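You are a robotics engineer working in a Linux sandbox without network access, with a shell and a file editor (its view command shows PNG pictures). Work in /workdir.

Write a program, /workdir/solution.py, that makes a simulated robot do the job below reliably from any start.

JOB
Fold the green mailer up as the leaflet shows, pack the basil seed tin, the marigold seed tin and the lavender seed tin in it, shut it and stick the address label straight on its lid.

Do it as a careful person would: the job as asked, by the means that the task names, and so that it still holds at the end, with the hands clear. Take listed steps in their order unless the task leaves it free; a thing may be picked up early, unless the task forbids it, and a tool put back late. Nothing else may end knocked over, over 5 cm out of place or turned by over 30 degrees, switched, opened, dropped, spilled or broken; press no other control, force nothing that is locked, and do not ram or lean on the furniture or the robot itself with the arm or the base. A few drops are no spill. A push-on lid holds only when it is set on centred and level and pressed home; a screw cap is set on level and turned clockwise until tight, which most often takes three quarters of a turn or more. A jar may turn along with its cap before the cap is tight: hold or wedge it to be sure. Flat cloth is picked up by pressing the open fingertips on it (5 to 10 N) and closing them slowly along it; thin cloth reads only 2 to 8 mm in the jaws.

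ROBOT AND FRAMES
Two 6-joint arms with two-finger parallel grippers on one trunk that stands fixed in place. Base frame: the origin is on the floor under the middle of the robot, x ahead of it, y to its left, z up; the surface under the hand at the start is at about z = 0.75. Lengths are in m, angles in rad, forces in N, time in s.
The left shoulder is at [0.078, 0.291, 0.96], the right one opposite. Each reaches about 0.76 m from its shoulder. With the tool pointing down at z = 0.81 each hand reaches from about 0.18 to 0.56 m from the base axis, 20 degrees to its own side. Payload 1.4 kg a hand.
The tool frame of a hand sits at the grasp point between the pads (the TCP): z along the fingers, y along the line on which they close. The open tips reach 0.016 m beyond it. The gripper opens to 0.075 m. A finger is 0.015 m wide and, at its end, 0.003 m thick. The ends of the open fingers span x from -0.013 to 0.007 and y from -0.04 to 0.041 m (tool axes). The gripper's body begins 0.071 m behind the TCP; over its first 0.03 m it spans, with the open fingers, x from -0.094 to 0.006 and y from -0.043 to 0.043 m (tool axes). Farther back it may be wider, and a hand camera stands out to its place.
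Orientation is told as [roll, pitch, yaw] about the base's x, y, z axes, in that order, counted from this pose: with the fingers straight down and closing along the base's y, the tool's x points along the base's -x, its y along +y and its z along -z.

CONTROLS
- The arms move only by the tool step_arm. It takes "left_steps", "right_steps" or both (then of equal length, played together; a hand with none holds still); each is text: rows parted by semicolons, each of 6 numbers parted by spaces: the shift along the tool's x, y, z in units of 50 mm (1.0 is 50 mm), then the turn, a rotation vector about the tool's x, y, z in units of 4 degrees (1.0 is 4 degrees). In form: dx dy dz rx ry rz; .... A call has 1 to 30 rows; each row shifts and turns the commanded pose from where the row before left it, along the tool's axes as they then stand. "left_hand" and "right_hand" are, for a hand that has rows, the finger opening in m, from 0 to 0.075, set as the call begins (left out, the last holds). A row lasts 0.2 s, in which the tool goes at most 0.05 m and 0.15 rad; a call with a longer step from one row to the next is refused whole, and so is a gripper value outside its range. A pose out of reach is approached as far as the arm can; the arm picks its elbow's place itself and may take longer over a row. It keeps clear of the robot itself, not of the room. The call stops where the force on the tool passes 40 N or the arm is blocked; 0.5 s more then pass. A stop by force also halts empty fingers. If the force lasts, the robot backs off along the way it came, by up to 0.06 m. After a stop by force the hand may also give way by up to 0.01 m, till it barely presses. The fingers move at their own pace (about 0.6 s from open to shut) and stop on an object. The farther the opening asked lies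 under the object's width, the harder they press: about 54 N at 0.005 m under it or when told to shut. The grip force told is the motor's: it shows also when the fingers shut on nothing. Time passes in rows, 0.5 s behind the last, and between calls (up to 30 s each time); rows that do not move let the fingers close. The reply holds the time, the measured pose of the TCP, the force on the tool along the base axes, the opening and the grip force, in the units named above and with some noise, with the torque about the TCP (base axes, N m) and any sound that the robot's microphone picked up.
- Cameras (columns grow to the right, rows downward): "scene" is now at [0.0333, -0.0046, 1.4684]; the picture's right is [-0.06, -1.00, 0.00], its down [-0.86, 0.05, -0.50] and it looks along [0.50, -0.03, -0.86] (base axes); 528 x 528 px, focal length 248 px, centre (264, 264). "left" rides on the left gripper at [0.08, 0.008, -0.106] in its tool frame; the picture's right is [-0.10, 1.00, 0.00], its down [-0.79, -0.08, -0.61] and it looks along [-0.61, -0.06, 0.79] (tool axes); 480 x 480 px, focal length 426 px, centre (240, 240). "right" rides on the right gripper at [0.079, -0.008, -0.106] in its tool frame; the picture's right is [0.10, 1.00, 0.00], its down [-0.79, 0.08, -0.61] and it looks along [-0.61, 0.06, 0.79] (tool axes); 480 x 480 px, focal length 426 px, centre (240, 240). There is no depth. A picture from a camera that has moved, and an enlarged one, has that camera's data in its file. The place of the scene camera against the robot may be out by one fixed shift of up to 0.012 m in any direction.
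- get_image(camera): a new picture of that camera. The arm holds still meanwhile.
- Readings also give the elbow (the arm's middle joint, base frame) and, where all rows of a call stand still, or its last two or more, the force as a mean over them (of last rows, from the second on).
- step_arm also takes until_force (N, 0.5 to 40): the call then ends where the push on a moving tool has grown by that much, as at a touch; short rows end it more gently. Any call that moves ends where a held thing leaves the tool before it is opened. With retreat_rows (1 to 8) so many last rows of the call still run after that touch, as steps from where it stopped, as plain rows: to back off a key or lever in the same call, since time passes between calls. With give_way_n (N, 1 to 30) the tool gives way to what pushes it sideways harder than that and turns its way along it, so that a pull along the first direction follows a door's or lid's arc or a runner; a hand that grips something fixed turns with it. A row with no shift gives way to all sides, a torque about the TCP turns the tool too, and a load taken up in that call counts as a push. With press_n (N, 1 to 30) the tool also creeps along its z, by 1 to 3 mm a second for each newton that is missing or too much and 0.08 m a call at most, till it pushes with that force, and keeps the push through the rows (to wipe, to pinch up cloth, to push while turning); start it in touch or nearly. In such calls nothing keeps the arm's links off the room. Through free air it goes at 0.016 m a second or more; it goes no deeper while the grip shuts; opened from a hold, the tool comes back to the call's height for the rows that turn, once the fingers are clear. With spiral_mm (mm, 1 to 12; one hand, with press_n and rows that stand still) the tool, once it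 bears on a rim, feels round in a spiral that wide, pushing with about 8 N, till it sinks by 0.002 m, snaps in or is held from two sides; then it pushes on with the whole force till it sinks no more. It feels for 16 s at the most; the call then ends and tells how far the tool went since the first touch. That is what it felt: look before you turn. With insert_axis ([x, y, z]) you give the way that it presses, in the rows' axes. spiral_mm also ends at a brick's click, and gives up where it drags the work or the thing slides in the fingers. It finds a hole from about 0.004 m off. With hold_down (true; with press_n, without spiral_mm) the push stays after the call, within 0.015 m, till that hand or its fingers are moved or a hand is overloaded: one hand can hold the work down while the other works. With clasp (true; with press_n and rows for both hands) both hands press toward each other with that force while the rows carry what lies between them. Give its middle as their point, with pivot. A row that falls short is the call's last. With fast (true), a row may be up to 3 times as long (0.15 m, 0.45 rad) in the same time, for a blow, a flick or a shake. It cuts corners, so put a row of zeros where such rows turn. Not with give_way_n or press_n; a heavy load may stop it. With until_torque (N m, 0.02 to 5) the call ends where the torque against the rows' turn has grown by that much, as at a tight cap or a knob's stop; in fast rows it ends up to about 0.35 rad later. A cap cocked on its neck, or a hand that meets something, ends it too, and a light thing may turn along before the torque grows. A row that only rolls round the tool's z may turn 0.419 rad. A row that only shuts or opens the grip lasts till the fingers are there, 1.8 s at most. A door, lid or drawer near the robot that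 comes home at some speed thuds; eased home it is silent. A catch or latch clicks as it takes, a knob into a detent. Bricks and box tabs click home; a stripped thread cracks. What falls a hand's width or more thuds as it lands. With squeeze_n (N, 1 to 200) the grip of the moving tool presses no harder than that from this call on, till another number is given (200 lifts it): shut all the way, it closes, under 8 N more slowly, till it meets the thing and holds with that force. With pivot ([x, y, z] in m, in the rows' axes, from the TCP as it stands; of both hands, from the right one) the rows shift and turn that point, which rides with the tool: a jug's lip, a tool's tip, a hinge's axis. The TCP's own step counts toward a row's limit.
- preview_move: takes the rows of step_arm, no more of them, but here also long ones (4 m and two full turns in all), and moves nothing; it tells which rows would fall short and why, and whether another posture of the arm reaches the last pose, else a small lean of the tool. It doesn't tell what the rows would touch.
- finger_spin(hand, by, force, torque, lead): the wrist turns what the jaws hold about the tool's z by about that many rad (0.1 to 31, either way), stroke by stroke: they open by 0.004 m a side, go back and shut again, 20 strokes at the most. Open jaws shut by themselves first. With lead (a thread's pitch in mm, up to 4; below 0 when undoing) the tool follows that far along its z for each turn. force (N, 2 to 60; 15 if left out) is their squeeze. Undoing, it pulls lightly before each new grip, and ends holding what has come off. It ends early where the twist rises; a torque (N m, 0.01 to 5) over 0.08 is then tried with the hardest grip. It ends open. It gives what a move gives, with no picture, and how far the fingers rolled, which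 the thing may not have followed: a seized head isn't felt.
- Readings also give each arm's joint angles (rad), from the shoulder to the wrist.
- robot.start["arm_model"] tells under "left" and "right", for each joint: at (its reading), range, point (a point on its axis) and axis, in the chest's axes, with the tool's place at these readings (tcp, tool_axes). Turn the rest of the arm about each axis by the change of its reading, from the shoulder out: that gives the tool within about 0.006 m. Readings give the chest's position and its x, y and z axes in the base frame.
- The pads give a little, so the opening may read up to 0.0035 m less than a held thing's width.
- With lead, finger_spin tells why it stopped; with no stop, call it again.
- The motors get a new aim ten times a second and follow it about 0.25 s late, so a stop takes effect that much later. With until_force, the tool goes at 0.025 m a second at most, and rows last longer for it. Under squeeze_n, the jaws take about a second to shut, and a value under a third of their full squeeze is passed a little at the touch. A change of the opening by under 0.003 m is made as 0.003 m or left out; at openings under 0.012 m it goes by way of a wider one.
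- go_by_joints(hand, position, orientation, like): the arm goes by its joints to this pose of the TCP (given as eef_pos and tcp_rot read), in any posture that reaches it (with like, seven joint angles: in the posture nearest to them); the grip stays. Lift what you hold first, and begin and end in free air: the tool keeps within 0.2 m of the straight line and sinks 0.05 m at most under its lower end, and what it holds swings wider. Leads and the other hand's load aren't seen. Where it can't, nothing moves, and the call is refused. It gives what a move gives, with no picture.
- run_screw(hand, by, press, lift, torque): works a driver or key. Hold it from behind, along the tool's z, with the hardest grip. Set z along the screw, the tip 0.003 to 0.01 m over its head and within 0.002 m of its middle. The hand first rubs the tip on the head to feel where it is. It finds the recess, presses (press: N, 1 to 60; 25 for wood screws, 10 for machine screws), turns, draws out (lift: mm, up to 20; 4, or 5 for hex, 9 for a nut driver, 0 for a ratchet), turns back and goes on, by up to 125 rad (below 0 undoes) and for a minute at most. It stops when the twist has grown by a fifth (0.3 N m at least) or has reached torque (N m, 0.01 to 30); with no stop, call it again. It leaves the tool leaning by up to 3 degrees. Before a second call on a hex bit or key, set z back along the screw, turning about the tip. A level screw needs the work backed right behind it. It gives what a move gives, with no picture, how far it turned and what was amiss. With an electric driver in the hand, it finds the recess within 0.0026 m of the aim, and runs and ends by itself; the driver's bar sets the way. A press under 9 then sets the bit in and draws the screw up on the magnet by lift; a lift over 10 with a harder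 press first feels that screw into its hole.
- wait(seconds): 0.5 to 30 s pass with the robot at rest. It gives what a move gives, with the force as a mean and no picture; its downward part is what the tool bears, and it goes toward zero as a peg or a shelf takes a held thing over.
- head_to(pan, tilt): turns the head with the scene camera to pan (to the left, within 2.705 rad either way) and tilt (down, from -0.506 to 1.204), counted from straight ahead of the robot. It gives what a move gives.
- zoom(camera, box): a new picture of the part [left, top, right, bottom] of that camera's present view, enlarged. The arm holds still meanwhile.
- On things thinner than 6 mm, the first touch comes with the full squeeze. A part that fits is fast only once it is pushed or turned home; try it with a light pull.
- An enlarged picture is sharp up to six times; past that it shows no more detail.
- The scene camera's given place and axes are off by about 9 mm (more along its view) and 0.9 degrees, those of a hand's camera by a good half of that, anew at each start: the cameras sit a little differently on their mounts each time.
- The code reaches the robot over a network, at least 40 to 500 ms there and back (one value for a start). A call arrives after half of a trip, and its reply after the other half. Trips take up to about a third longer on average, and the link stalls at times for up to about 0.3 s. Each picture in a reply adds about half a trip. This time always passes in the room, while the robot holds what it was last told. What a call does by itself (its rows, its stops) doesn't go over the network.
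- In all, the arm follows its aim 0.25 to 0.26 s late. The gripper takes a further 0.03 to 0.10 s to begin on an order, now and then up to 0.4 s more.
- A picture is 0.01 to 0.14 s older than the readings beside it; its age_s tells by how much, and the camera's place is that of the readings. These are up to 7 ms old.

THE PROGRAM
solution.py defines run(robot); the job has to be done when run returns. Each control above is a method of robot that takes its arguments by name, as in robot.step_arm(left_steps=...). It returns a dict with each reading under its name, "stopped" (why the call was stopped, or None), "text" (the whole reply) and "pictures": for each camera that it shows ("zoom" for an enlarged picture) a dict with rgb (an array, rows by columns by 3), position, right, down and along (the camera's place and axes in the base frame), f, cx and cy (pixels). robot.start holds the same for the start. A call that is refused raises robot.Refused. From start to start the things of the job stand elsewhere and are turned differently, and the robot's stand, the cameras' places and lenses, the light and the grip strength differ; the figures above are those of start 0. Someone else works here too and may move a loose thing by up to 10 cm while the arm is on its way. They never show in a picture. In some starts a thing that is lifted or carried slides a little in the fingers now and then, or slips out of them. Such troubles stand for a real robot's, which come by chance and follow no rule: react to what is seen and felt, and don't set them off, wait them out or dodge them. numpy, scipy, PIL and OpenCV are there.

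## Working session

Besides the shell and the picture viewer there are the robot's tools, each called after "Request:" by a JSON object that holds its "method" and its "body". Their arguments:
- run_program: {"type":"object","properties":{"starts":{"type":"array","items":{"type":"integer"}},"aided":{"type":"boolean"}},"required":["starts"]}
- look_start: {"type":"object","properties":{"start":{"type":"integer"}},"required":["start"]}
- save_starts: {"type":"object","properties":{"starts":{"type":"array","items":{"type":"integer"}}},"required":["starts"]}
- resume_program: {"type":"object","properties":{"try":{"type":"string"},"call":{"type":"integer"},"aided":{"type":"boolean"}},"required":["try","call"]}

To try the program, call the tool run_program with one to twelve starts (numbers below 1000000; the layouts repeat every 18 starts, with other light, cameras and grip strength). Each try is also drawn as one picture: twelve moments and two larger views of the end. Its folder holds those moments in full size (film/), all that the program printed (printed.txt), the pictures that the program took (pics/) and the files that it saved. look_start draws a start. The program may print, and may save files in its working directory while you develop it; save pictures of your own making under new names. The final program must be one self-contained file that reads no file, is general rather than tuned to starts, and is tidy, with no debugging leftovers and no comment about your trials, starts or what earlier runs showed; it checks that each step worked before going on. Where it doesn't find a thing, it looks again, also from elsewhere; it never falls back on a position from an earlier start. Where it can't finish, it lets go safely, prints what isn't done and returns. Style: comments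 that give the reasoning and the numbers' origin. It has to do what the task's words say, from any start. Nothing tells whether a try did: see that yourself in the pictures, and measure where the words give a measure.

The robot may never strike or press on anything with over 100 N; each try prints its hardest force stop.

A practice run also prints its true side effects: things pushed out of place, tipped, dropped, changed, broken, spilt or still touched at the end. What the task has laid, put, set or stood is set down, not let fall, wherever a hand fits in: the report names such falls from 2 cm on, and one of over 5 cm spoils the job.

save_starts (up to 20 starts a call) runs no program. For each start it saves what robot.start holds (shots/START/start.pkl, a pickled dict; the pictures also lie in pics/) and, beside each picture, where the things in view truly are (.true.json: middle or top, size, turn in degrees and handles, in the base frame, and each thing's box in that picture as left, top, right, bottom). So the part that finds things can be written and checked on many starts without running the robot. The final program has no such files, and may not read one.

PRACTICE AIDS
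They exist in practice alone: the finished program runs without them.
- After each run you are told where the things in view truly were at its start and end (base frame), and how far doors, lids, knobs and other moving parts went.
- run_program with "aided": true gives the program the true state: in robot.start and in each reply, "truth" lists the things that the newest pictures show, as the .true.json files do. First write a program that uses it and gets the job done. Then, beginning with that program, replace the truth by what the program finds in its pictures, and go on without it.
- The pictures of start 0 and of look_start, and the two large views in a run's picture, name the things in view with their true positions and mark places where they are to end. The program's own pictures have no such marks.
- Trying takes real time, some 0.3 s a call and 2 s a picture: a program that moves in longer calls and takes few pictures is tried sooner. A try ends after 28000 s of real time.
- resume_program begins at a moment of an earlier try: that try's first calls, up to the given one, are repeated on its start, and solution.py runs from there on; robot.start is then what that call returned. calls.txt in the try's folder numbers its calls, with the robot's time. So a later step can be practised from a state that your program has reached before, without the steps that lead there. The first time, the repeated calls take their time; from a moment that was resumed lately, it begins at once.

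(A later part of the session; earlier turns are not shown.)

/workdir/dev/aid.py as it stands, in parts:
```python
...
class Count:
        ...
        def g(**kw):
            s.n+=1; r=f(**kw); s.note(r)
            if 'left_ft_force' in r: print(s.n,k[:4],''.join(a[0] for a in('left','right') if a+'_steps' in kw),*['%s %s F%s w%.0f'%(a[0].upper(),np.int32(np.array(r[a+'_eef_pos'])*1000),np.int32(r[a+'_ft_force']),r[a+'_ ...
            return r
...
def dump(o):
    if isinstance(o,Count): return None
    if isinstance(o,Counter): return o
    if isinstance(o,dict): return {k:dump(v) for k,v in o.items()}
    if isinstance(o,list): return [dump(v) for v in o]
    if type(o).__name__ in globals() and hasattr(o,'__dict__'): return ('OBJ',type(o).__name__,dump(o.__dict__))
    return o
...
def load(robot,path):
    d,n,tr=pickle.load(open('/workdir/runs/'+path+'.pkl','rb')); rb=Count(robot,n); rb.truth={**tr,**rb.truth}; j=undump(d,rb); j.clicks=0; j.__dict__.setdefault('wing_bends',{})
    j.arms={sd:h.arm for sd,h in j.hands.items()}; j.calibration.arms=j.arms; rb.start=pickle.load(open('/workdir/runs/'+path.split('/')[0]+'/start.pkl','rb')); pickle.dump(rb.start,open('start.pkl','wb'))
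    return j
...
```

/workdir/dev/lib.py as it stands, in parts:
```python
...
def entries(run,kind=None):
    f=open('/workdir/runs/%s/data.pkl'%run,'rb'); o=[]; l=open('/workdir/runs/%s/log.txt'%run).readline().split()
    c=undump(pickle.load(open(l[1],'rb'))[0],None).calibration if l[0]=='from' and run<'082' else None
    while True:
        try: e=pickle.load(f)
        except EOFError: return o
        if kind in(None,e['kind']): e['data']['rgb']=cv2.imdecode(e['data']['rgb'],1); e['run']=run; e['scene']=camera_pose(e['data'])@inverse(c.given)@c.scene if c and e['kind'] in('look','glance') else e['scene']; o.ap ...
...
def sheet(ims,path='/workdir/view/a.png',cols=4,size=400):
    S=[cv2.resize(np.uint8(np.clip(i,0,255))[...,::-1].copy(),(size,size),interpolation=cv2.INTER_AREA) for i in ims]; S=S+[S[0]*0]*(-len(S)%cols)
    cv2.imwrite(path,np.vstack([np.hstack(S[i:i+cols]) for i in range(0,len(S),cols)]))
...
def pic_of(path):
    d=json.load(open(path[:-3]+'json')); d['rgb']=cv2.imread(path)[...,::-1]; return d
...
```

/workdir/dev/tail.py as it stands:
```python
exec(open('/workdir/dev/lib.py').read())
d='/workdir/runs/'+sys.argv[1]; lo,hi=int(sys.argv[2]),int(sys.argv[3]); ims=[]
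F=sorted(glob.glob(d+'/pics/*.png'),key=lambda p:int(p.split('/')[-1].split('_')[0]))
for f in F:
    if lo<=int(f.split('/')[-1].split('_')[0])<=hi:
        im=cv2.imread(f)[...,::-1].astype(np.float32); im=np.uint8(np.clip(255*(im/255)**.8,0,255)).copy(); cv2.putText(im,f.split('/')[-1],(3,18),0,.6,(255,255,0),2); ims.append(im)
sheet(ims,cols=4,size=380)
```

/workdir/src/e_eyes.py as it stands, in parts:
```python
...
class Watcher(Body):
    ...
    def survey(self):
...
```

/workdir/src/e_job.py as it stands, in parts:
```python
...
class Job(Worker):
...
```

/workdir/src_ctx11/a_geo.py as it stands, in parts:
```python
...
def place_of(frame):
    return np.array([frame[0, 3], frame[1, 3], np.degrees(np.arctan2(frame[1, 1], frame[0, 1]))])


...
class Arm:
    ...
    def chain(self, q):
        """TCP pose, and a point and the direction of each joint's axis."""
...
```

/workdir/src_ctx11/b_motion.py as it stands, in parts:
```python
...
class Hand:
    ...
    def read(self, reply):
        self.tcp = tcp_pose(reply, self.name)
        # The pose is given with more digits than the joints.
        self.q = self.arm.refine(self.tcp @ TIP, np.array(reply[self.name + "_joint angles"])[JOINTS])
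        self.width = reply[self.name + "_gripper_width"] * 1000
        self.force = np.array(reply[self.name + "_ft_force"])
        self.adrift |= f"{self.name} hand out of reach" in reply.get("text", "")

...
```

View /workdir/view/a.png

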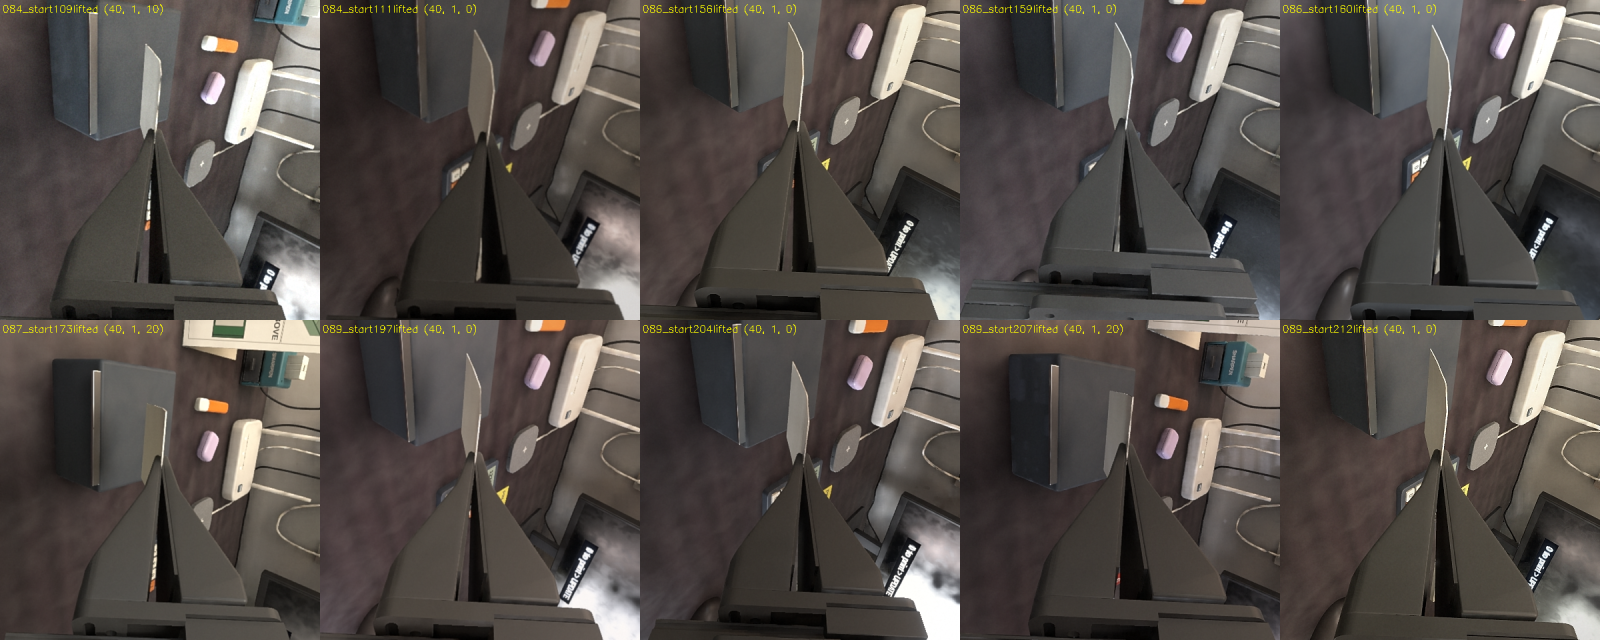

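```bash
cd /workdir; cat dev/z2.py dev/z3.py; for r in runs/089_start197 runs/089_start207 runs/086_start156; do echo $r; grep -A22 "stick on the label" $r/log.txt | cut -c1-150 | grep -v "\[m"; done; grep -h "^dab" runs/08[4-9]*/log.txt | grep -o "w=[-0-9.]*" | sort | uniq -c
```

```text
_shut,_wedge,_wing=Job.shut,wedge,Job.fold_wing
def shut(self,side):
    global wedge
    if self.edge>300 and not self.tries['shut the lid']: wedge=lambda o,t:_wedge(o,min(t,80)); say('INJECT miss')
    try: _shut(self,side)
    finally: wedge=_wedge
def fold_wing(self,side):
    global wing_push
    wp=wing_push
    if self.edge>300 and side==LEFT and not self.tries['fold in the left wing']: wing_push=lambda s,a:wp(s,a+18*max(0,a-100)/57); say('INJECT overfold')
    try: _wing(self,side)
    finally: wing_push=wp
Job.shut,Job.fold_wing=shut,fold_wing
def run(robot):
    dev_work(dev_survey(robot))
_press=Job.press
def press(self,side,force,rows=5):
    if self.edge>300 and self.doing=='roll over the right side wall' and not self.tries[self.doing] and side==RIGHT and force[2]<-13: force=force*(1,1,0)-13*Z; say('INJECT weak')
    _press(self,side,force,rows)
_lift=Job.lift_outer_wall
def lift_outer_wall(self,side):
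    _lift(self,side)
    if self.edge<250 and not self.tries[self.doing]: raise Trouble('INJECT')
Job.press=press; Job.lift_outer_wall=lift_outer_wall
def run(robot):
    dev_work(dev_survey(robot))
runs/089_start197
===== stick on the label
SAVED s31 call 1198 t=2284
way 1.00 (40, 1, 0)
place [446. -16.  26.] 1.00
way 1.00 (40, 1, 0)
     label [470. -83.  75.] yaw -26 tilt 0 [0.824, 0.826]
confirm label [array([-0., -0.,  0.])]
label pinched R p=[ 464 -104  105] lag=[ -7  -4 -20] rot=3 F=[0 0 1] w=0.2 |  | box [0 1] -1 tilt 0
     label [ 449. -118.  158.] yaw -26 tilt 48 [0.873, 0.942]
above R p=[ 16  -4 157] lag=[ 4 -3  3] rot=1 F=[0 3 0] w=0.2 |  | box [0 1] -1 tilt 0
     label [ 17.  22. 131.] yaw 1 tilt 48 [0.846, 0.915]
glance 0 |  | box [0 1] -1 tilt 0
close R p=[ 20  -6 123] lag=[ 0 -1  1] rot=0 F=[0 1 0] w=0.2 |  | box [0 1] -1 tilt 0
     label [22. 20. 97.] yaw 0 tilt 47 [0.813, 0.882]
laid R p=[ 20 -30  64] lag=[ 0 -1 -1] rot=0 F=[ 0 -1  1] w=0.2 |  | box [0 1] -1 tilt 0
runs/089_start207
===== stick on the label
SAVED s35 call 1241 t=2599
way 1.00 (40, 1, 20)
place [384. -15.  31.] 1.00
way 1.00 (40, 1, 20)
     label [ 344. -222.   75.] yaw -31 tilt 0 [0.824, 0.826]
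confirm label [array([ 0., -4.,  0.])]
label pinched R p=[ 327 -245   87] lag=[ 0  0 -2] rot=0 F=[ 0 -1  0] w=0.3 |  | box [-2 -1] 0 tilt 0
     label [ 318. -260.  161.] yaw -31 tilt 47 [0.876, 0.946]
above R p=[ 17 -10 157] lag=[3 3 2] rot=0 F=[ 1 -1  1] w=0.3 |  | box [-2 -1] 0 tilt 0
     label [ 23.  14. 134.] yaw 0 tilt 47 [0.85, 0.918]
glance 0 |  | box [-2 -1] 0 tilt 0
close R p=[ 21  -7 125] lag=[-1  0  0] rot=0 F=[-1  1  1] w=0.3 |  | box [-2 -1] 0 tilt 0
     label [ 23.  17. 102.] yaw 0 tilt 47 [0.818, 0.886]
laid R p=[ 19 -30  63] lag=[ 1 -1  0] rot=0 F=[-1  1  1] w=0.3 |  | box [-2 -1] 0 tilt 0
runs/086_start156
===== stick on the label
SAVED s33 call 1302 t=2561
way 1.00 (40, 1, 0)
place [434.  36.  24.] 1.00
way 1.00 (40, 1, 0)
     label [ 498. -118.   75.] yaw -24 tilt 0 [0.824, 0.826]
confirm label [array([2., 1., 0.])]
label pinched R p=[ 485 -144   87] lag=[ -2  -2 -10] rot=2 F=[-2 -6  6] w=0.3 |  | box [-2 -1] 0 tilt 0
     label [ 481. -157.  158.] yaw -25 tilt 48 [0.874, 0.943]
above R p=[ 18  -7 160] lag=[ 2  1 -1] rot=1 F=[0 0 3] w=0.3 |  | box [-2 -1] 0 tilt 0
     label [ 19.  19. 135.] yaw 0 tilt 47 [0.851, 0.92]
glance 0 |  | box [-2 -1] 0 tilt 0
close R p=[ 19  -7 124] lag=[1 1 1] rot=0 F=[ 0 -2  0] w=0.3 |  | box [-2 -1] 0 tilt 0
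     label [22. 18. 99.] yaw -1 tilt 47 [0.815, 0.883]
laid R p=[ 21 -31  64] lag=[-1  0  0] rot=0 F=[ 1 -1  1] w=0.3 |  | box [-2 -1] 0 tilt 0
     96 w=0.0
```

```bash
cd /workdir; cat src/b_motion.py | sed -n 175,453p
```

```text
            q = arm.closed_form(frame @ tip)[0] - arm.offset
            hand, fore, upper = arm_balls(arm, q, width)
            filled.append((hand, fore))
            rating = min(rating, self.things.distance(fore[:, :3], fore[:, 3]) / 25, apart(upper, hand) / 25, apart(hand[-3:], fore[3:]) / 15,
                         ((fore[:, 2] - fore[:, 3]).min() - TABLE_Z) / 25, tray.distance(fore[:, :3], fore[:, 3]) / 15)
            if tip[2, 3] < 15 or tip is role.tip:
                # Near its base an arm is so stiff that a touch some mm too deep stops it; 0.6 mm per N is ample.
                j = arm.jacobian(q)[0][:3]
                rating = min(rating, (np.linalg.eigvalsh(j / STIFFNESS @ j.T)[0] - .1) / .5)
            # The robot checks the aim, which lies far below a hand that presses, and it goes by its readings.
            if tip is role.tip:
                q = q - role.force * j[2] / STIFFNESS
                rating = min(rating, .4 + min((q - arm.range[:, 0]).min(), (arm.range[:, 1] - q).min()) / .15)
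            aimed = placed(hand_balls(width), arm.chain(q)[0] @ TIP)
            rating = min(rating, .2 + self.robot.distance(aimed[:, :3], aimed[:, 3]) / 20)
        return rating, *map(np.vstack, zip(*filled))

    def together(self, team, place, known):
        """The rating of a team's arms; known keeps those of single roles at this place."""
        known.update({role: self.whole_arm(role, place) for role in team if role not in known})
        ratings, hands, fores = zip(*[known[role] for role in team])
        if len(team) == 1 or min(ratings) < 0:
            return min(ratings)
        return min(*ratings, apart(fores[0], np.vstack([hands[1], fores[1]])) / 20, apart(hands[0], fores[1]) / 20)

    def bounds(self, part, places):
        """A row of bounds for each team."""
        known = {role: self.bound(role, places) for role in {role for team in part for role in team}}
        return np.array([np.minimum(known[team[0]], known[team[-1]]) for team in part])

    def cast(self, parts, place, bounds=None, least=0):
        """The rating of a place, and the best team for each part. Of teams that are as good, the first."""
        rating, chosen = 1, []
        for part, bound in zip(parts, bounds or [self.bounds(part, place[None])[:, 0] for part in parts]):
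            top, best, known = least, None, {}
            for k in np.argsort(-bound, kind="stable"):
                if min(bound[k], rating) <= top or len(known) > (25 if bounds else 200):
                    break
                score = min(bound[k], self.together(part[k], place, known))
                if score > top:
                    top, best = score, part[k]
            if not best:
                return 0, None
            rating = min(rating, top)
            chosen.append(best)
        return rating, chosen

    def best(self, parts, near):
        """The best place and its rating; of equally good ones, the nearest."""
        best, top, rated = near, -np.inf, 0
        coarse = grid(np.arange(self.edge + 20, 520, 14), np.arange(-300, 170, 16), np.arange(-108, 61, 6))
        for fine in (False, True):
            places = best + grid(*np.outer([5, 6, 2], np.arange(-2, 3))) if fine else coarse
            places = places[self.on_table(places) > 0]
            for part in parts:
                places = places[self.bounds(alone(*{team[0] for team in part}), places).max(0) > 0]
            bounds = [self.bounds(part, places) for part in parts]
            bound = np.min([self.on_table(places)] + [b.max(0) for b in bounds], 0)
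            cost = np.hypot(*(places - near)[:, :2].T) / 1500 + np.abs(places - near)[:, 2] / 400
            for k in np.argsort(cost - bound)[:120]:
                if bound[k] - cost[k] > top:
                    rating = min(bound[k], self.cast(parts, places[k], [b[:, k] for b in bounds], max(0, top + cost[k]))[0])
                    if rating > 0 and rating - cost[k] > top:
                        best, top, rated = places[k], rating - cost[k], rating
        return best, rated

    def way(self, start, goal, grips):
        """Places that lead round the other things toward goal, as far as one of the teams reaches, and that team."""
        vias = (start + goal) / 2 + grid(*np.outer([25, 25, (goal - start)[2] / 10], np.arange(-4, 5)))
        f = np.linspace(0, 1, 13)[:, None, None]
        ways = np.swapaxes((1 - f) ** 2 * start + 2 * f * (1 - f) * (2 * vias - (start + goal) / 2) + f ** 2 * goal, 0, 1)
        lack = 1 - np.minimum(self.on_table(ways.reshape(-1, 3)), 1).reshape(len(ways), -1)
        length = np.linalg.norm(np.diff(ways, axis=1) * [1, 1, 2], axis=2).sum(1)
        way = ways[np.argmin((lack ** 2).sum(1) + length / 300)]

        def merit(ratings):
            ratings = np.minimum.accumulate(ratings)
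            count = (ratings > .15).sum()
            return count + min(ratings[count - 1], .6) if count else 0

        bounds, top, best, known = self.bounds(grips, way), 2, None, [{} for _ in way]
        for k in sorted(range(len(grips)), key=lambda k: -merit(bounds[k])):
            if merit(bounds[k]) > top:
                for i in range(0, int(merit(bounds[k])), 2):
                    bounds[k, i] = min(bounds[k, i], self.together(grips[k], way[i], known[i]))
                if merit(bounds[k]) > top:
                    top, best = merit(bounds[k]), grips[k]
        if not best:
            raise Trouble("the mailer can't be moved from where it lies")
        return way[:int(top)], best


# ---------------------------------------------------------------- moving

def between(a, b, step, twist):
    """Poses after a up to b, at most step mm and twist degrees apart."""
    distance, angle = gap(a, b)
    n = max(1, int(np.ceil(max(distance / step, angle / twist))))
    return [blend(a, b, k / n) for k in range(1, n + 1)]


class Hand:
    """One arm's readings and orders. Its soft, sticky joints are aimed beyond where they are to go:
    by the slack, by what the wanted push bends them, and by a trim learnt from the readings."""

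    def __init__(self, start, side):
        self.arm, self.side, self.name, self.adrift = Arm(start, side), side, NAME[side], False
        self.read(start)
        self.start_anew()

    def read(self, reply):
        self.tcp = tcp_pose(reply, self.name)
        # The pose is given with more digits than the joints.
        self.q = self.arm.refine(self.tcp @ TIP, np.array(reply[self.name + "_joint angles"])[JOINTS])
        self.width = reply[self.name + "_gripper_width"] * 1000
        self.force = np.array(reply[self.name + "_ft_force"])
        self.adrift |= f"{self.name} hand out of reach" in reply.get("text", "")

    def start_anew(self):
        """After a stop, the robot counts rows from where the hand was, which may be 15 mm from where it has come to rest."""
        self.aim, self.goal, self.target, self.adrift = self.tcp, self.q, self.q, True
        self.lead, self.trim, self.push = np.zeros(6), np.zeros(6), np.zeros(3)  # lead is the share of the slack, -1 to 1

    @property
    def tip(self):
        return self.arm.tip(self.q)

    @property
    def wanted(self):
        return self.arm.tip(self.goal)

    @property
    def lag(self):
        return self.wanted[:3, 3] - self.tip[:3, 3]

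    def aims(self, goals, push, trim):
        """TCP aims for a run of joint goals; push and trim fade to their new values over five rows."""
        aims = []
        for k, goal in enumerate(goals, 1):
            f = min(1, k / min(5, len(goals)))
            force = self.push + f * (push - self.push)
            target = goal + self.trim + f * (trim - self.trim) + force @ self.arm.jacobian(goal)[0][:3] / STIFFNESS
            slack = SLACK + SLACK_BY_LOAD * np.abs(self.arm.gravity(goal))
            self.lead, self.target = np.clip(self.lead + 8 * (target - self.target) / slack, -1, 1), target
            aims.append(self.arm.chain(target + self.lead * slack)[0])
        self.goal, self.push, self.trim = goals[-1], push, trim
        return aims

    def row(self, aim):
        step, self.aim = inverse(self.aim) @ aim, aim
        return " ".join(f"{v:.5f}" for v in np.r_[step[:3, 3] / 50, np.degrees(log_rot(step[:3, :3])) / 4])

    def corrected_trim(self, limit, free=None):
        """The trim that takes up what the hand lacks (but not along free), pushing with limit N at most."""
        j, _ = self.arm.jacobian(self.q)
        error = j @ (self.goal - self.q)
        if free is not None:
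            error[:3] -= free * (error[:3] @ free)
        trim = self.trim + .8 * np.linalg.solve(j, error)
        force = np.linalg.solve(j.T, STIFFNESS * trim)[:3]
        return trim * min(1, limit / (np.linalg.norm(force) + 1e-9))


class Body:
    """Moves of one or both hands. Poses are those of the fingertips, in the base frame."""

    def __init__(self, robot):
        self.robot, self.clicks = robot, 0
        self.hands = {side: Hand(robot.start, side) for side in (RIGHT, LEFT)}

    def call(self, control, **arguments):
        try:
            reply = getattr(self.robot, control)(**arguments)
        except self.robot.Refused as refusal:
            raise Trouble(f"a move was refused: {refusal}")
        for hand in self.hands.values():
            hand.read(reply)
        self.clicks += "".join(re.findall("heard:.*", reply["text"])).count("click")
        return reply

    def play(self, goals, widths={}, pushes={}, trims={}, **options):
        """Plays lists of joint goals, a row each. Pushes stay until changed, trims end unless given."""
        count = max(map(len, goals.values()))
        aims = {side: self.hands[side].aims(run + run[-1:] * (count - len(run)), np.array(pushes.get(side, self.hands[side].push), float),
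                                            trims.get(side, np.zeros(6))) for side, run in goals.items()}
        options.update({NAME[side] + "_hand": width / 1000 for side, width in widths.items()})
        hitches = 0
        while count:
            rows, numbers = {side: [] for side in aims}, []
            for k in range(count):
                # A call has up to 30 rows, each up to 50 mm and 8.6 degrees long.
                legs = {side: (self.hands[side].aim, run[k]) for side, run in aims.items()}
                parts = max(len(between(*leg, 48, 8.3)) for leg in legs.values())
                if len(numbers) + parts > 30:
                    break
                numbers += [k] * parts
                for side, leg in legs.items():
                    rows[side] += [self.hands[side].row(blend(*leg, (i + 1) / parts)) for i in range(parts)]
            stop = self.call("step_arm", **options, **{NAME[side] + "_steps": ";".join(run) for side, run in rows.items()})["stopped"]
            done = numbers[-1] + 1
            if stop and hitches < 3 and ("left the tool" in stop or not any(f"{NAME[side]} hand" in stop for side in goals)):
                # Card that gives way in the jaws ends a call, and so does a jolt of the hand that holds the
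                # mailer down. Both hands then lose their aims, and take them up again.
                row = re.search(r"row (\d+)", stop)
                done, hitches = numbers[min(int(row[1]), len(numbers)) - 1] if row else 0, hitches + 1
                for side, hand in self.hands.items():
                    aims.setdefault(side, [hand.aim] * count)
                    hand.aim, hand.adrift = hand.tcp, True
            elif stop:
                for hand in self.hands.values():
                    hand.start_anew()
                raise Trouble(f"a move was stopped: {stop}")
            aims, count = {side: run[done:] for side, run in aims.items()}, count - done

    def joint_goals(self, paths, step):
        """Straight legs through each hand's poses; both hands take each leg in the same time."""
        paths = {side: [self.hands[side].wanted] + (p if isinstance(p, list) else [p]) for side, p in paths.items()}
        goals = {side: [] for side in paths}
        for k in range(max(map(len, paths.values())) - 1):
            legs = {side: (p + p[-1:] * (k + 1))[k:k + 2] for side, p in paths.items()}
            n = max(len(between(*leg, step, min(step * .4, 7))) for leg in legs.values())
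            for side, leg in legs.items():
                goals[side] += [self.hands[side].arm.solve(blend(*leg, (i + 1) / n)) for i in range(n)]
        return goals

    def move(self, paths, step=12, widths={}, pushes={}, keep=False):
        """step is the way per row of 0.2 s; keep retains the trims."""
        goals = {side: run + run[-1:] for side, run in self.joint_goals(paths, step).items()}
        self.play(goals, widths, pushes, {side: self.hands[side].trim * keep for side in paths})

    def follow(self, paths, limit, step=8, rows=2, free=None, widths={}, pushes={}):
        """Moves against a resistance: a few rows at a time, each time making up for the lag."""
        goals = self.joint_goals(paths, step)
        for first in range(0, max(map(len, goals.values())), rows):
            self.play({side: run[first:first + rows] for side, run in goals.items()}, {} if first else widths, pushes,
                      {side: self.hands[side].corrected_trim(limit, free) for side in paths})

    def settle(self, side, limit=4, within=1.2, rounds=3, free=None):
        hand = self.hands[side]
        for _ in range(rounds):
            lag = hand.lag if free is None else hand.lag - free * (hand.lag @ free)
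            if np.linalg.norm(lag) < within:
                break
            self.play({side: [hand.goal] * 2}, trims={side: hand.corrected_trim(limit, free)})

    def press(self, side, force, rows=5):
        hand = self.hands[side]
        self.play({side: [hand.goal] * rows}, pushes={side: force}, trims={side: hand.trim})

    def grip(self, side, width, squeeze=200):
        hand = self.hands[side]
        self.play({side: [hand.goal] * (6 if squeeze < 200 else 3)}, {side: width}, trims={side: hand.trim}, squeeze_n=squeeze)

    def obstacles(self, side, blocks):
        other = self.hands[-side]
        return Obstacles(blocks, np.vstack(arm_balls(other.arm, other.q, other.width)))

    def travel(self, side, goal, blocks, width=None):
        """Through free air to a pose or to joint angles, round the blocks and the other arm."""
        hand = self.hands[side]
        goal = hand.arm.solve(goal) if np.ndim(goal) == 2 else np.array(goal, float)
        route = find_route(hand.arm, hand.goal, goal, max(hand.width, width or 0), self.obstacles(side, blocks))
        goals = []
        for a, b in zip([hand.goal] + route, route):
            fine = np.linspace(a, b, 40)
            tcps = [hand.arm.chain(q)[0] for q in fine]
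            # Rows of 35 mm or 7 degrees, and no joint faster than 0.12 rad a row.
            rows = np.cumsum([0] + [max(*(gap(s, t) / np.array([35, 7])), np.abs(fine[1] - a).max() / .12, 1e-6)
                                    for s, t in zip(tcps, tcps[1:])])
            goals += [a + (b - a) * f for f in np.interp(np.linspace(0, rows[-1], int(rows[-1]) + 2), rows, np.linspace(0, 1, 40))]
        self.play({side: goals + [goal]}, {} if width is None else {side: width}, {side: np.zeros(3)})
        if hand.adrift or np.abs(hand.q - goal).max() > .08:
            # After a stop or a row cut short, the robot counts on from elsewhere; an absolute order sets that right.
            tcp = hand.arm.chain(goal)[0]
            self.call("go_by_joints", hand=hand.name, position=list(tcp[:3, 3] / 1000), like=list(np.insert(goal, 2, 0)),
                      orientation=list(Rotation.from_matrix(tcp[:3, :3] @ DOWN).as_euler("xyz")))
            hand.aim, hand.lead, hand.adrift = tcp, np.zeros(6), False
            if np.abs(hand.q - goal).max() > .08:
                raise Trouble(f"the {hand.name} hand did not get where it was sent")
```

```bash
cd /workdir; cat runs/0[789]*/log.txt | grep -v "^label pinched\|^above R\|^close R\|^laid R" | grep -o " R p=[^w]*w=[-0-9.]*" | grep -o "w=[-0-9.]*" | awk -F= '$2<1.2{print $2}' | sort | uniq -c; echo label;  cat runs/0[6789]*/log.txt | grep "^label pinched\|^above R\|^close R\|^laid R" | grep -o "w=[-0-9.]*" | sort | uniq -c; grep -H "^label pinched\|^above R\|^close R\|^laid R" runs/0[6789]*/log.txt | grep "w=0.0\|w=0.1" | cut -c1-150; cat runs/092_start1007/printed.txt; sed -n '1170,1185p' runs/092_start1007/calls.txt; python3 dev/tail.py 092_start1007 1238 1251
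```

```text
    679 0.0
      1 0.3
      1 0.4
      1 0.6
      6 0.9
    143 1.0
    137 1.1
label
     28 w=0.2
     40 w=0.3
Stopped: could not press the label flat on the lid. Not done: press the label flat on the lid
1170 2208.0 s zoom
1171 2211.6 s step_arm
1172 2211.7 s get_image
1173 2213.3 s step_arm
1174 2214.2 s step_arm
1175 2215.2 s step_arm
1176 2216.2 s step_arm
1177 2217.3 s step_arm
1178 2218.5 s step_arm
1179 2219.9 s step_arm
1180 2223.8 s step_arm
1181 2227.7 s step_arm
1182 2227.8 s zoom
1183 2227.9 s zoom
1184 2229.4 s step_arm
1185 2230.3 s step_arm
```

View /workdir/view/a.png

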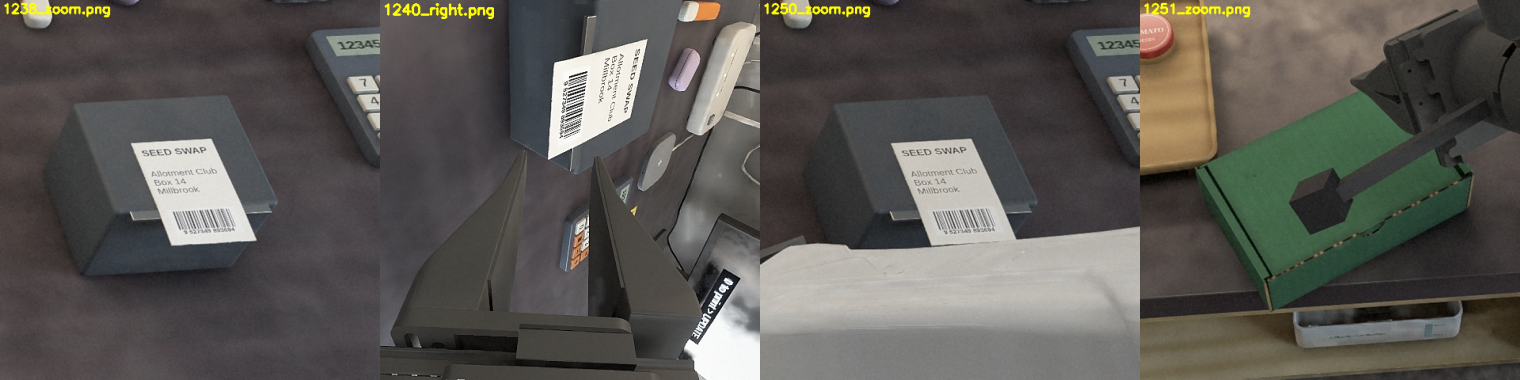

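```bash
cd /workdir; cat runs/092_start1005/printed.txt; cat runs/091_start1017/printed.txt runs/092_start1003/printed.txt runs/092_start1010/printed.txt; grep -n "zoom\|get_image" runs/092_start1005/calls.txt | tail -24 | cut -d: -f2 | tr '\n' ';'; echo; cat dev/mock.py; grep -n "^TIP\|^PLAY\|^SLACK\|^STIFF" -A1 src/*.py; sed -n '/^class Arm/,/^def /p' src/a_geo.py | head -120
```

```text
While trying to stick on the label: a move was stopped: stopped in row 1 (right hand): the force on the tool passed its limit at 40 N (the readings are from after the stop); the commanded pose is now the measured one
While trying to fold up the back wall: the jaws did not get hold of the lid
While trying to fold up the front wall: a move was refused: it found no way there; nothing moved
1039 2186.4 s zoom;1041 2198.9 s zoom;1052 2220.1 s zoom;1053 2220.6 s zoom;1055 2237.5 s zoom;1090 2307.7 s zoom;1091 2308.1 s zoom;1093 2315.9 s get_image;1095 2321.3 s zoom;1097 2325.5 s get_image;1111 2346.0 s zoom;1112 2346.5 s zoom;1114 2354.2 s get_image;1116 2359.7 s zoom;1118 2363.6 s get_image;1126 2379.8 s zoom;1127 2380.2 s zoom;1153 2429.4 s zoom;1154 2429.8 s zoom;1156 2436.8 s get_image;1159 2447.7 s zoom;1185 2495.1 s zoom;1186 2495.5 s zoom;1188 2502.7 s get_image;
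# smoke test of the whole job with ideal arms: python3 dev/mock.py <layouts>
exec(open('/workdir/dev/off.py').read())
import traceback
for f in 'aided log snap tinlog lablog keep shot'.split(): globals()[f]=lambda *a,**k:None
def begin(j,what):
    j.report(); j.doing=what
MAX_TRIES=1
find_tins=lambda p,foot,*a:dict.fromkeys(TIN_PLACES,foot)
find_label=lambda *a:None
find_lids=lambda *a:[]
REST={'back':dict(),}
class Mock(Job):
    def __init__(s,k):
        s.k=k; st=start_of('075_start%d'%(27,35,36,40)[k%4])
        class R: start=st; Refused=KeyError
        Job.__init__(s,R); H=s.hands; world(s,k); s.hands=H
        for sd,h in H.items(): h.arm=s.arms[sd]; h.q=PARKED.copy(); h.tcp=h.arm.chain(h.q)[0]; h.start_anew()
        s.table=block((s.edge+500,0,TABLE_Z-50),(1000,3000,100)); s.doing=None; s.worst=[]; s.rows=0; s.out=''; s.t0=time.time(); s.total=0
        s.tray=shift(*LAY[k]['tray'],750)
    def report(s):
        if s.doing:
            w=min(s.worst) if s.worst else (99,''); s.total+=s.rows*.2
            t=''.join(w[:2] for w in s.doing.split() if w not in('fold','the','in','up','over','on'))
            s.out+=' %s%s'%(t,'[%.0f %s]'%w if w[0]<8 else '')
        s.worst=[]; s.rows=0
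    def call(s,control,**a):
        for sd,h in s.hands.items():
            h.q=h.goal.copy(); h.tcp=h.arm.chain(h.q)[0]
            w=a.get(NAME[sd]+'_hand')
            if w is not None:
                sq=a.get('squeeze_n',200)
                h.width=h.width-5 if sq==12 else 41 if sq==25 else max(w*1000,1.5)
        s.clicks+=1; s.rows+=a.get('seconds',.5)*5
        return dict(stopped=None,text='')
    def play(s,goals,*a,**k):
        n=max(map(len,goals.values())); s.rows+=n
        for i in sorted({*range(0,n,3),n-1}):
            B={sd:arm_balls(h.arm,goals[sd][min(i,len(goals[sd])-1)] if sd in goals else h.goal,min(h.width,k.get('widths',a[0] if a else {}).get(sd,99))) for sd,h in s.hands.items()}
            for sd in goals:
                m=np.vstack(B[sd][:2]); c=NAME[sd][0]
                for nm,b in [('robot',ROBOT)]+[(nm,[b]) for nm,b in s.things.items()]:
                    if not(nm=='tray' and 'pack' in s.doing or nm=='feeder' and 'label' in s.doing): s.worst.append((Obstacles(b).distance(m[:,:3],m[:,3]),c+'-'+nm))
                s.worst+=[(apart(m,np.vstack(B[-sd]))+7,'arms'),(apart(B[sd][0],B[sd][2]),c+'-self')]
        for sd,run in goals.items():
            d=np.abs(np.diff([s.hands[sd].goal]+run,axis=0)).max()
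            if d>.3: s.worst.append((-d*100,'jump'))
        Job.play(s,goals,*a,**k)
    def look(s):
        a=s.angles; s.on_lid=1
        for sd in(1,-1): a['wing',sd]+=4*(a['wing',sd]==88)
        if s.packed and a['lid']>35:
            if not getattr(s,'missed',0): s.missed=1; a.update(lid=54,tuck=58); s.tries['shut the lid']=0
            sd=sorted(s.arms,key=lambda side:-abs(unit(s.arms[side].foot-s.frame[:2,3])@s.frame[:2,0]))[0]
            s.out+=' <%s %s %s>'%(NAME[sd][0],s.view_from_hand(sd,apply(s.frame,(0,0,80)),80),place_of(s.frame).round().astype(int)) if s.tries['shut the lid']<1 or s.rubbed else ''
        if a['front']>60 and not a['front ear',1]: a['front ear',1]=a['front ear',-1]=-10
        if a['back']>60 and not a['back ear',1]: a['back ear',1]=a['back ear',-1]=-15
    def hand_picture(s,side): return 1,None
    def seek(s,*a): return None
    def zoom(s,*a): return None
    def confirm(s,*a): pass
    def glance(s): pass
    def overview(s): pass
    def find_tin(s,name): return s.tray[:3,3]+dict(basil=(40,40,24),marigold=(-40,40,24),lavender=(40,-40,24))[name]
    def drag(s,fr,*t): s.out+=' D%s'%place_of(fr[-1]).round().astype(int)+s.near(fr); Job.drag(s,fr,*t)
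    def carry(s,fr,*t): s.out+=' C%s'%place_of(fr[-1]).round().astype(int)+s.near(fr); Job.carry(s,fr,*t)
    def near(s,fr):
        d=min((Obstacles([b]).distance(apply(fr[1:],card_points(s.angles))).min(),n) for n,b in s.things.items())
        return '!%.0f%s'%d if d[0]<2 else ''
    def withdraw(s): traceback.print_exc(limit=-4,file=sys.stdout); raise Trouble('stop')
if __name__=='__main__':
  for k in map(int,sys.argv[1:]):
    j=Mock(k)
    try: j.work()
    except Trouble as e: j.out+=' GAVE UP %s'%e
    j.report(); print(k,'%.0fs cpu %.0fs'%(j.total,time.time()-j.t0),re.sub(r'\[ ','[',re.sub(' +',' ',j.out)),flush=True)
src/a_geo.py:188:TIP = shift(0, 0, 16)  # the fingertips end 16 beyond the TCP
src/a_geo.py-189-DOWN = np.diag([-1.0, 1, -1])
--
src/a_geo.py:193:SLACK, SLACK_BY_LOAD = np.array([[6, 3.8, 3, 10, 10.7, 12.5], [2, 2, 2, 6.5, 14, 14]]) / 1000
src/a_geo.py:194:STIFFNESS = np.array([70, 70, 70, 10, 10.5, 10]) * 1000.0
src/a_geo.py-195-LEVER = np.array([450, 450, 400, 250, 200, 100])  # about how far a rad of each joint moves the hand
--
src/a_geo.py:200:PLAY = np.array([1.5, 1.2, .3, 0, 1.3, 1.5]) / 1000  # rad by which a joint trails its motor
src/a_geo.py-201-
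class Arm:
    """Kinematics of one arm, with the errors of its readings as far as they have been measured."""

    def __init__(self, start, side):
        self.side, self.name = side, NAME[side]
        model, chest = start["arm_model"][self.name], np.array(start["chest position"])
        self.at, self.range = np.array(model["at"])[JOINTS], np.array(model["range"])[JOINTS]
        self.points = (np.array(model["point"])[JOINTS] + chest) * 1000
        self.axes = np.array([unit(a) for a in np.array(model["axis"])[JOINTS]])
        axes = Rotation.from_matrix(np.array(model["tool_axes"]).T).as_matrix()
        self.tool = pose(axes, (np.array(model["tcp"]) + chest) * 1000)
        self.lens = inverse(tcp_pose(start, self.name)) @ camera_pose(start["pictures"][self.name])
        self.set_errors(np.zeros(24))
        # Link lengths for the closed-form solution, with the upper arm upright and the rest level.
        tcp, p, _ = self.chain([0, 0, np.pi / 2, 0, np.pi / 2, 0])
        self.foot, self.shoulder = p[0, :2], np.array([p[1, 0] - p[0, 0], p[1, 2]])
        self.upper, self.fore = np.linalg.norm(p[2] - p[1]), np.linalg.norm(p[3] - p[2])
        self.crook = np.arctan2(p[3, 2] - p[2, 2], p[3, 0] - p[2, 0])
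        self.knuckle = p[4, 0] - p[3, 0]
        self.wrist = apply(inverse(tcp @ TIP), [p[4, 0], p[5, 1], p[5, 2]])

    def set_errors(self, x):
        """x counts in spreads from what is usual."""
        offset, sag, mount, stand = USUAL_ERRORS + ERROR_SPREADS * x.reshape(4, 6)
        self.offset, self.sag, self.mount = offset / 1000, sag / 1000, nudge(mount)
        self.stand = shift(*self.points[0]) @ nudge(stand) @ shift(*-self.points[0])
        self.unstand = inverse(self.stand)

    def chain(self, q):
        """TCP pose, and a point and the direction of each joint's axis."""
        r, p, points, axes = np.eye(3), np.zeros(3), [], []
        for point, axis, angle in zip(self.points, self.axes, q - self.at):
            points.append(r @ point + p)
            axes.append(r @ axis)
            step = exp_rot(axis * angle)
            p, r = p + r @ (point - step @ point), r @ step
        return pose(r, p) @ self.tool, np.array(points), np.array(axes)

    def jacobian(self, q):
        tcp, points, axes = self.chain(q)
        tip = tcp @ TIP
        return np.vstack([np.cross(axes, tip[:3, 3] - points).T, axes.T]), tip

    def gravity(self, q):
        """Rough torque of the arm's weight about each joint (N m); it only has to scale the sag and the slack."""
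        tcp, p, axes = self.chain(q)
        at = np.array([p[1], (p[1] + p[2]) / 2, (p[2] + p[3]) / 2, (p[3] + p[4]) / 2, p[5], p[5] + 40 * tcp[:3, 2]])
        mass = np.array([0, 1.4, 1.0, .45, .4, .7])
        return np.array([cross(mass[j:] @ (at[j:] - p[j]), -.00981 * Z) @ axes[j] for j in range(6)])

    def true_joints(self, q):
        return q + self.offset + self.sag * self.gravity(q)

    def tip(self, q):
        """Where the fingertips truly are at the joint readings q."""
        return self.stand @ self.chain(self.true_joints(q))[0] @ TIP

    def camera(self, q):
        return self.tip(q) @ inverse(TIP) @ self.lens @ self.mount

    def closed_form(self, tip):
        """True joint angles, elbow up, and the room (rad) left to limits, full stretch and singular poses.
        Takes one pose or a stack of them."""
        def dot(a, b):
            return (a * b).sum(-1)

        tip = self.unstand @ tip
        x, z = tip[..., :3, 0], tip[..., :3, 2]
        wrist = tip[..., :3, :3] @ self.wrist + tip[..., :3, 3]
        out = (wrist - [*self.foot, 0]) * [1, 1, 0]
        radius = np.sqrt(dot(out, out))
        u = out / radius[..., None]
        n = u[..., [1, 0, 2]] * [-1, 1, 0]
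        pitch = np.arctan2(-z[..., 2], dot(z, u))
        a5 = u * np.sin(pitch)[..., None] + Z * np.cos(pitch)[..., None]
        r = radius - self.shoulder[0] - self.knuckle * np.cos(pitch)
        h = wrist[..., 2] - self.shoulder[1] + self.knuckle * np.sin(pitch)
        c = (r * r + h * h - self.upper ** 2 - self.fore ** 2) / (2 * self.upper * self.fore)
        bend = np.arccos(np.clip(c, -1, 1))
        q2 = np.arctan2(r, h) - np.arctan2(self.fore * np.sin(bend), self.upper + self.fore * np.cos(bend))
        q3, q5 = bend + self.crook, np.arccos(np.clip(self.side * dot(z, n), -1, 1))
        # The left arm is the mirror image of the right one.
        q = np.stack([self.side * np.arctan2(u[..., 1], u[..., 0]), q2, q3, pitch + np.pi / 2 - q2 - q3, q5,
                      self.side * np.arctan2(dot(x, np.cross(a5, z)), -dot(x, a5))], -1)
        low, high = self.range.T + self.offset
        return q, np.min([np.minimum(q - low, high - q).min(-1), np.where(c < 1, bend - .25, .75 - c),
                          np.minimum(q5, np.pi - q5) - .25, (radius - 90) / 150], 0)

    def regular(self, q):
        """Whether rows can lead through q: elbow and wrist bent, the wrist in front of the shoulder."""
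        out = self.shoulder[0] + self.upper * np.sin(q[1]) + self.fore * np.sin(q[1] + q[2] - self.crook)
        return q[2] - self.crook > .2 and .2 < q[4] < np.pi - .2 and out + self.knuckle * np.sin(q[1] + q[2] + q[3]) > 70

    def refine(self, tip, q):
        for _ in range(6):
            j, now = self.jacobian(q)
            error = np.r_[tip[:3, 3] - now[:3, 3], log_rot(tip[:3, :3] @ now[:3, :3].T)]
            if np.abs(error[:3]).max() < .01 and np.abs(error[3:]).max() < 1e-4:
                break
            q = q + np.linalg.lstsq(j, error, rcond=1e-6)[0]
        return q

    def solve(self, tip):
        """Joint readings at which the fingertips are truly at this pose."""
        q, room = self.closed_form(tip)
        if room > -.1:
            q = self.refine(self.unstand @ tip, q)
            q = q - self.offset - self.sag * self.gravity(q)
            if min((q - self.range[:, 0]).min(), (self.range[:, 1] - q).min()) > .025:
                return q
        raise Trouble(f"the {self.name} hand can't reach {np.round(tip[:3, 3])}")
```

```bash
cd /workdir; sed -n '1097,1127p' runs/092_start1005/calls.txt | tr '\n' ';'; echo; cat > /tmp/l2.py <<'E'
exec(open('/workdir/dev/lib.py').read())
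import os
ims=[]
for r in sorted(os.listdir('/workdir/runs')):
    if r<'089': continue
    F=sorted(glob.glob('/workdir/runs/%s/pics/*right.png'%r),key=lambda p:int(p.split('/')[-1].split('_')[0]))
    for f in F[17:]:
        d=pic_of(f)
        if abs(d['right'][2])<.5 or not .83<d['position'][2]<.99: continue
        im=d['rgb'].copy(); g=im.min(-1)
        m=np.uint8(g>.55*np.percentile(g[40:200,200:340],90)+10); m[:, 345:]=0; m[230:]=0
        m=cv2.morphologyEx(m,cv2.MORPH_CLOSE,np.ones((5,5),np.uint8)); m=cv2.morphologyEx(m,cv2.MORPH_OPEN,np.ones((7,7),np.uint8))
        cs=cv2.findContours(m,cv2.RETR_EXTERNAL,cv2.CHAIN_APPROX_NONE)[0]
        if not cs: continue
        c=max(cs,key=cv2.contourArea)
        if cv2.contourArea(c)<6000: continue
        cv2.putText(im,r+' '+f.split('/')[-1][:4],(130,18),0,.5,(255,255,0),1); ims.append(im[:280,120:400])
print(len(ims)); sheet(ims[-15:],cols=5,size=330)
E
python3 /tmp/l2.py
```

```text
1097 2325.5 s get_image;1098 2327.4 s step_arm;1099 2328.5 s step_arm;1100 2329.7 s step_arm;1101 2331.3 s step_arm;1102 2332.8 s step_arm;1103 2333.9 s step_arm;1104 2335.7 s step_arm;1105 2337.8 s step_arm;1106 2339.4 s step_arm;1107 2342.4 s step_arm;1108 2343.4 s go_by_joints;1109 2344.8 s step_arm;1110 2345.8 s go_by_joints;1111 2346.0 s zoom;1112 2346.5 s zoom;1113 2354.0 s step_arm;1114 2354.2 s get_image;1115 2359.3 s step_arm;1116 2359.7 s zoom;1117 2363.3 s step_arm;1118 2363.6 s get_image;1119 2365.5 s step_arm;1120 2366.6 s step_arm;1121 2368.2 s step_arm;1122 2369.8 s step_arm;1123 2371.3 s step_arm;1124 2375.5 s step_arm;1125 2379.6 s step_arm;1126 2379.8 s zoom;1127 2380.2 s zoom;
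29
```

View /workdir/view/a.png

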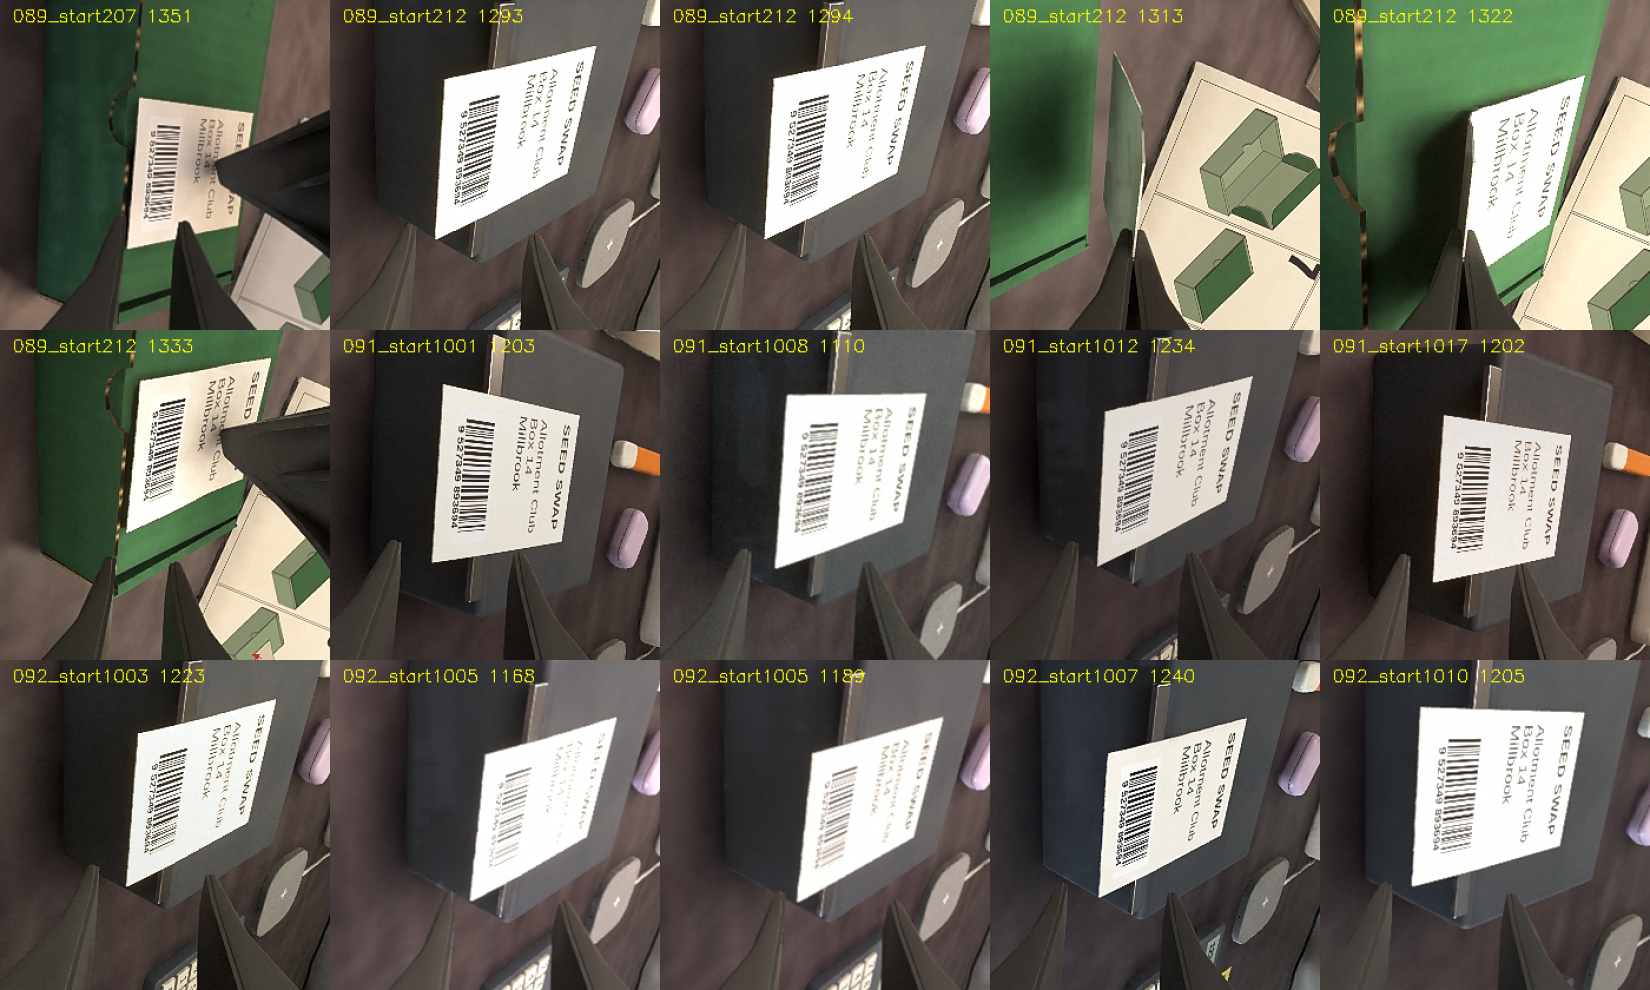

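Request:
{"method": "save_starts", "body": {"starts": [1007,1005]}}

```text
shots/1007: start.pkl, pics/000_scene.true.json, pics/000_right.true.json, pics/000_left.true.json
shots/1005: start.pkl, pics/000_scene.true.json, pics/000_right.true.json, pics/000_left.true.json
```

```bash
cd /workdir; cat dev/mk.sh; cat > dev/recal.py <<'E'
# rebuilds the calibration of a final-build try from its pictures: python3 dev/recal.py <run>
exec(open('/workdir/dev/lib.py').read())
import os,shutil
run=sys.argv[1]; d='/workdir/runs/'+run; os.makedirs('/workdir/runs/re_'+run,exist_ok=True); os.chdir('/workdir/runs/re_'+run)
shutil.copy('/workdir/shots/%s/start.pkl'%run.split('start')[1],'start.pkl')
st=pickle.load(open('start.pkl','rb'))
F=sorted(glob.glob(d+'/pics/*.png'),key=lambda p:int(p.split('/')[-1].split('_')[0]))[3:]
class R:
    start=st; Refused=KeyError; n=0; truth={}; last={}
    def get_image(s,camera):
        f=F.pop(0); assert camera in f,(camera,f); return {'pictures':{camera:pic_of(f)}}
    def zoom(s,camera,box): return s.get_image('zoom')
callog=lambda *a:None
def call(s,control,**a):
    for sd,h in s.hands.items(): h.q=h.goal.copy(); h.tcp=h.arm.chain(h.q)[0]
    return dict(stopped=None,text='')
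Job.call=call
_hp=Job.hand_picture
def hp(s,side):
    P,q=_hp(s,side); print('%.0f'%(np.abs(q-s.hands[side].goal).max()*1000),end=' '); return P,q
Job.hand_picture=hp
j=Job(R()); j.survey(); print(place_of(j.frame),j.label[:3,3],j.calibration.errors)
j.last=None; j.robot=None
pickle.dump((dump(j),0,{}),open('cal.pkl','wb'))
E
OMP_NUM_THREADS=1 python3 dev/recal.py 092_start1007; sed -n '1160,1172p' runs/092_start1007/calls.txt
```

```text
#!/bin/bash
cd /workdir; cat src/a_geo.py src/b_motion.py src/c_sight.py src/c_things.py src/d_moves.py src/e_eyes.py src/e_job.py dev/aid.py "$@" > solution.py; python3 -m py_compile solution.py
11 12 4 10 7 5 13 9 10 8 7 8 9 13 17 8 6 11 10 14 14 17 24 8 22 6 22 13 9 7 7 14 [ 487.  -143.3  -25.5] [ 578.2 -471.7  825. ] [ 0.3  0.5  1.5  0.5  0.2 -0.1  0.1 -0.5  0.3 -0.7  0.3 -1.5 -0.   0.5 -0.2 -0.9  0.3  0.   1.   0.2 -1.4 -2.   0.6  0.1 -0.3  0.2  0.2 -0.3 -0.4  0.  -0.   0.2 -0.1  0.1 -0.6  0.8  0.   0.2 -0.4
 -0.7  1.3 -0.   0.5  1.9 -0.4  1.  -0.7 -0.7  0.3 -0.1 -0.4  0.3 -0.2  0. ]
1160 2181.6 s step_arm
1161 2183.6 s step_arm
1162 2185.8 s step_arm
1163 2190.7 s step_arm
1164 2194.4 s step_arm
1165 2194.5 s zoom
1166 2194.7 s zoom
1167 2203.4 s step_arm
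1168 2203.5 s get_image
1169 2207.8 s step_arm
1170 2208.0 s zoom
1171 2211.6 s step_arm
1172 2211.7 s get_image
```

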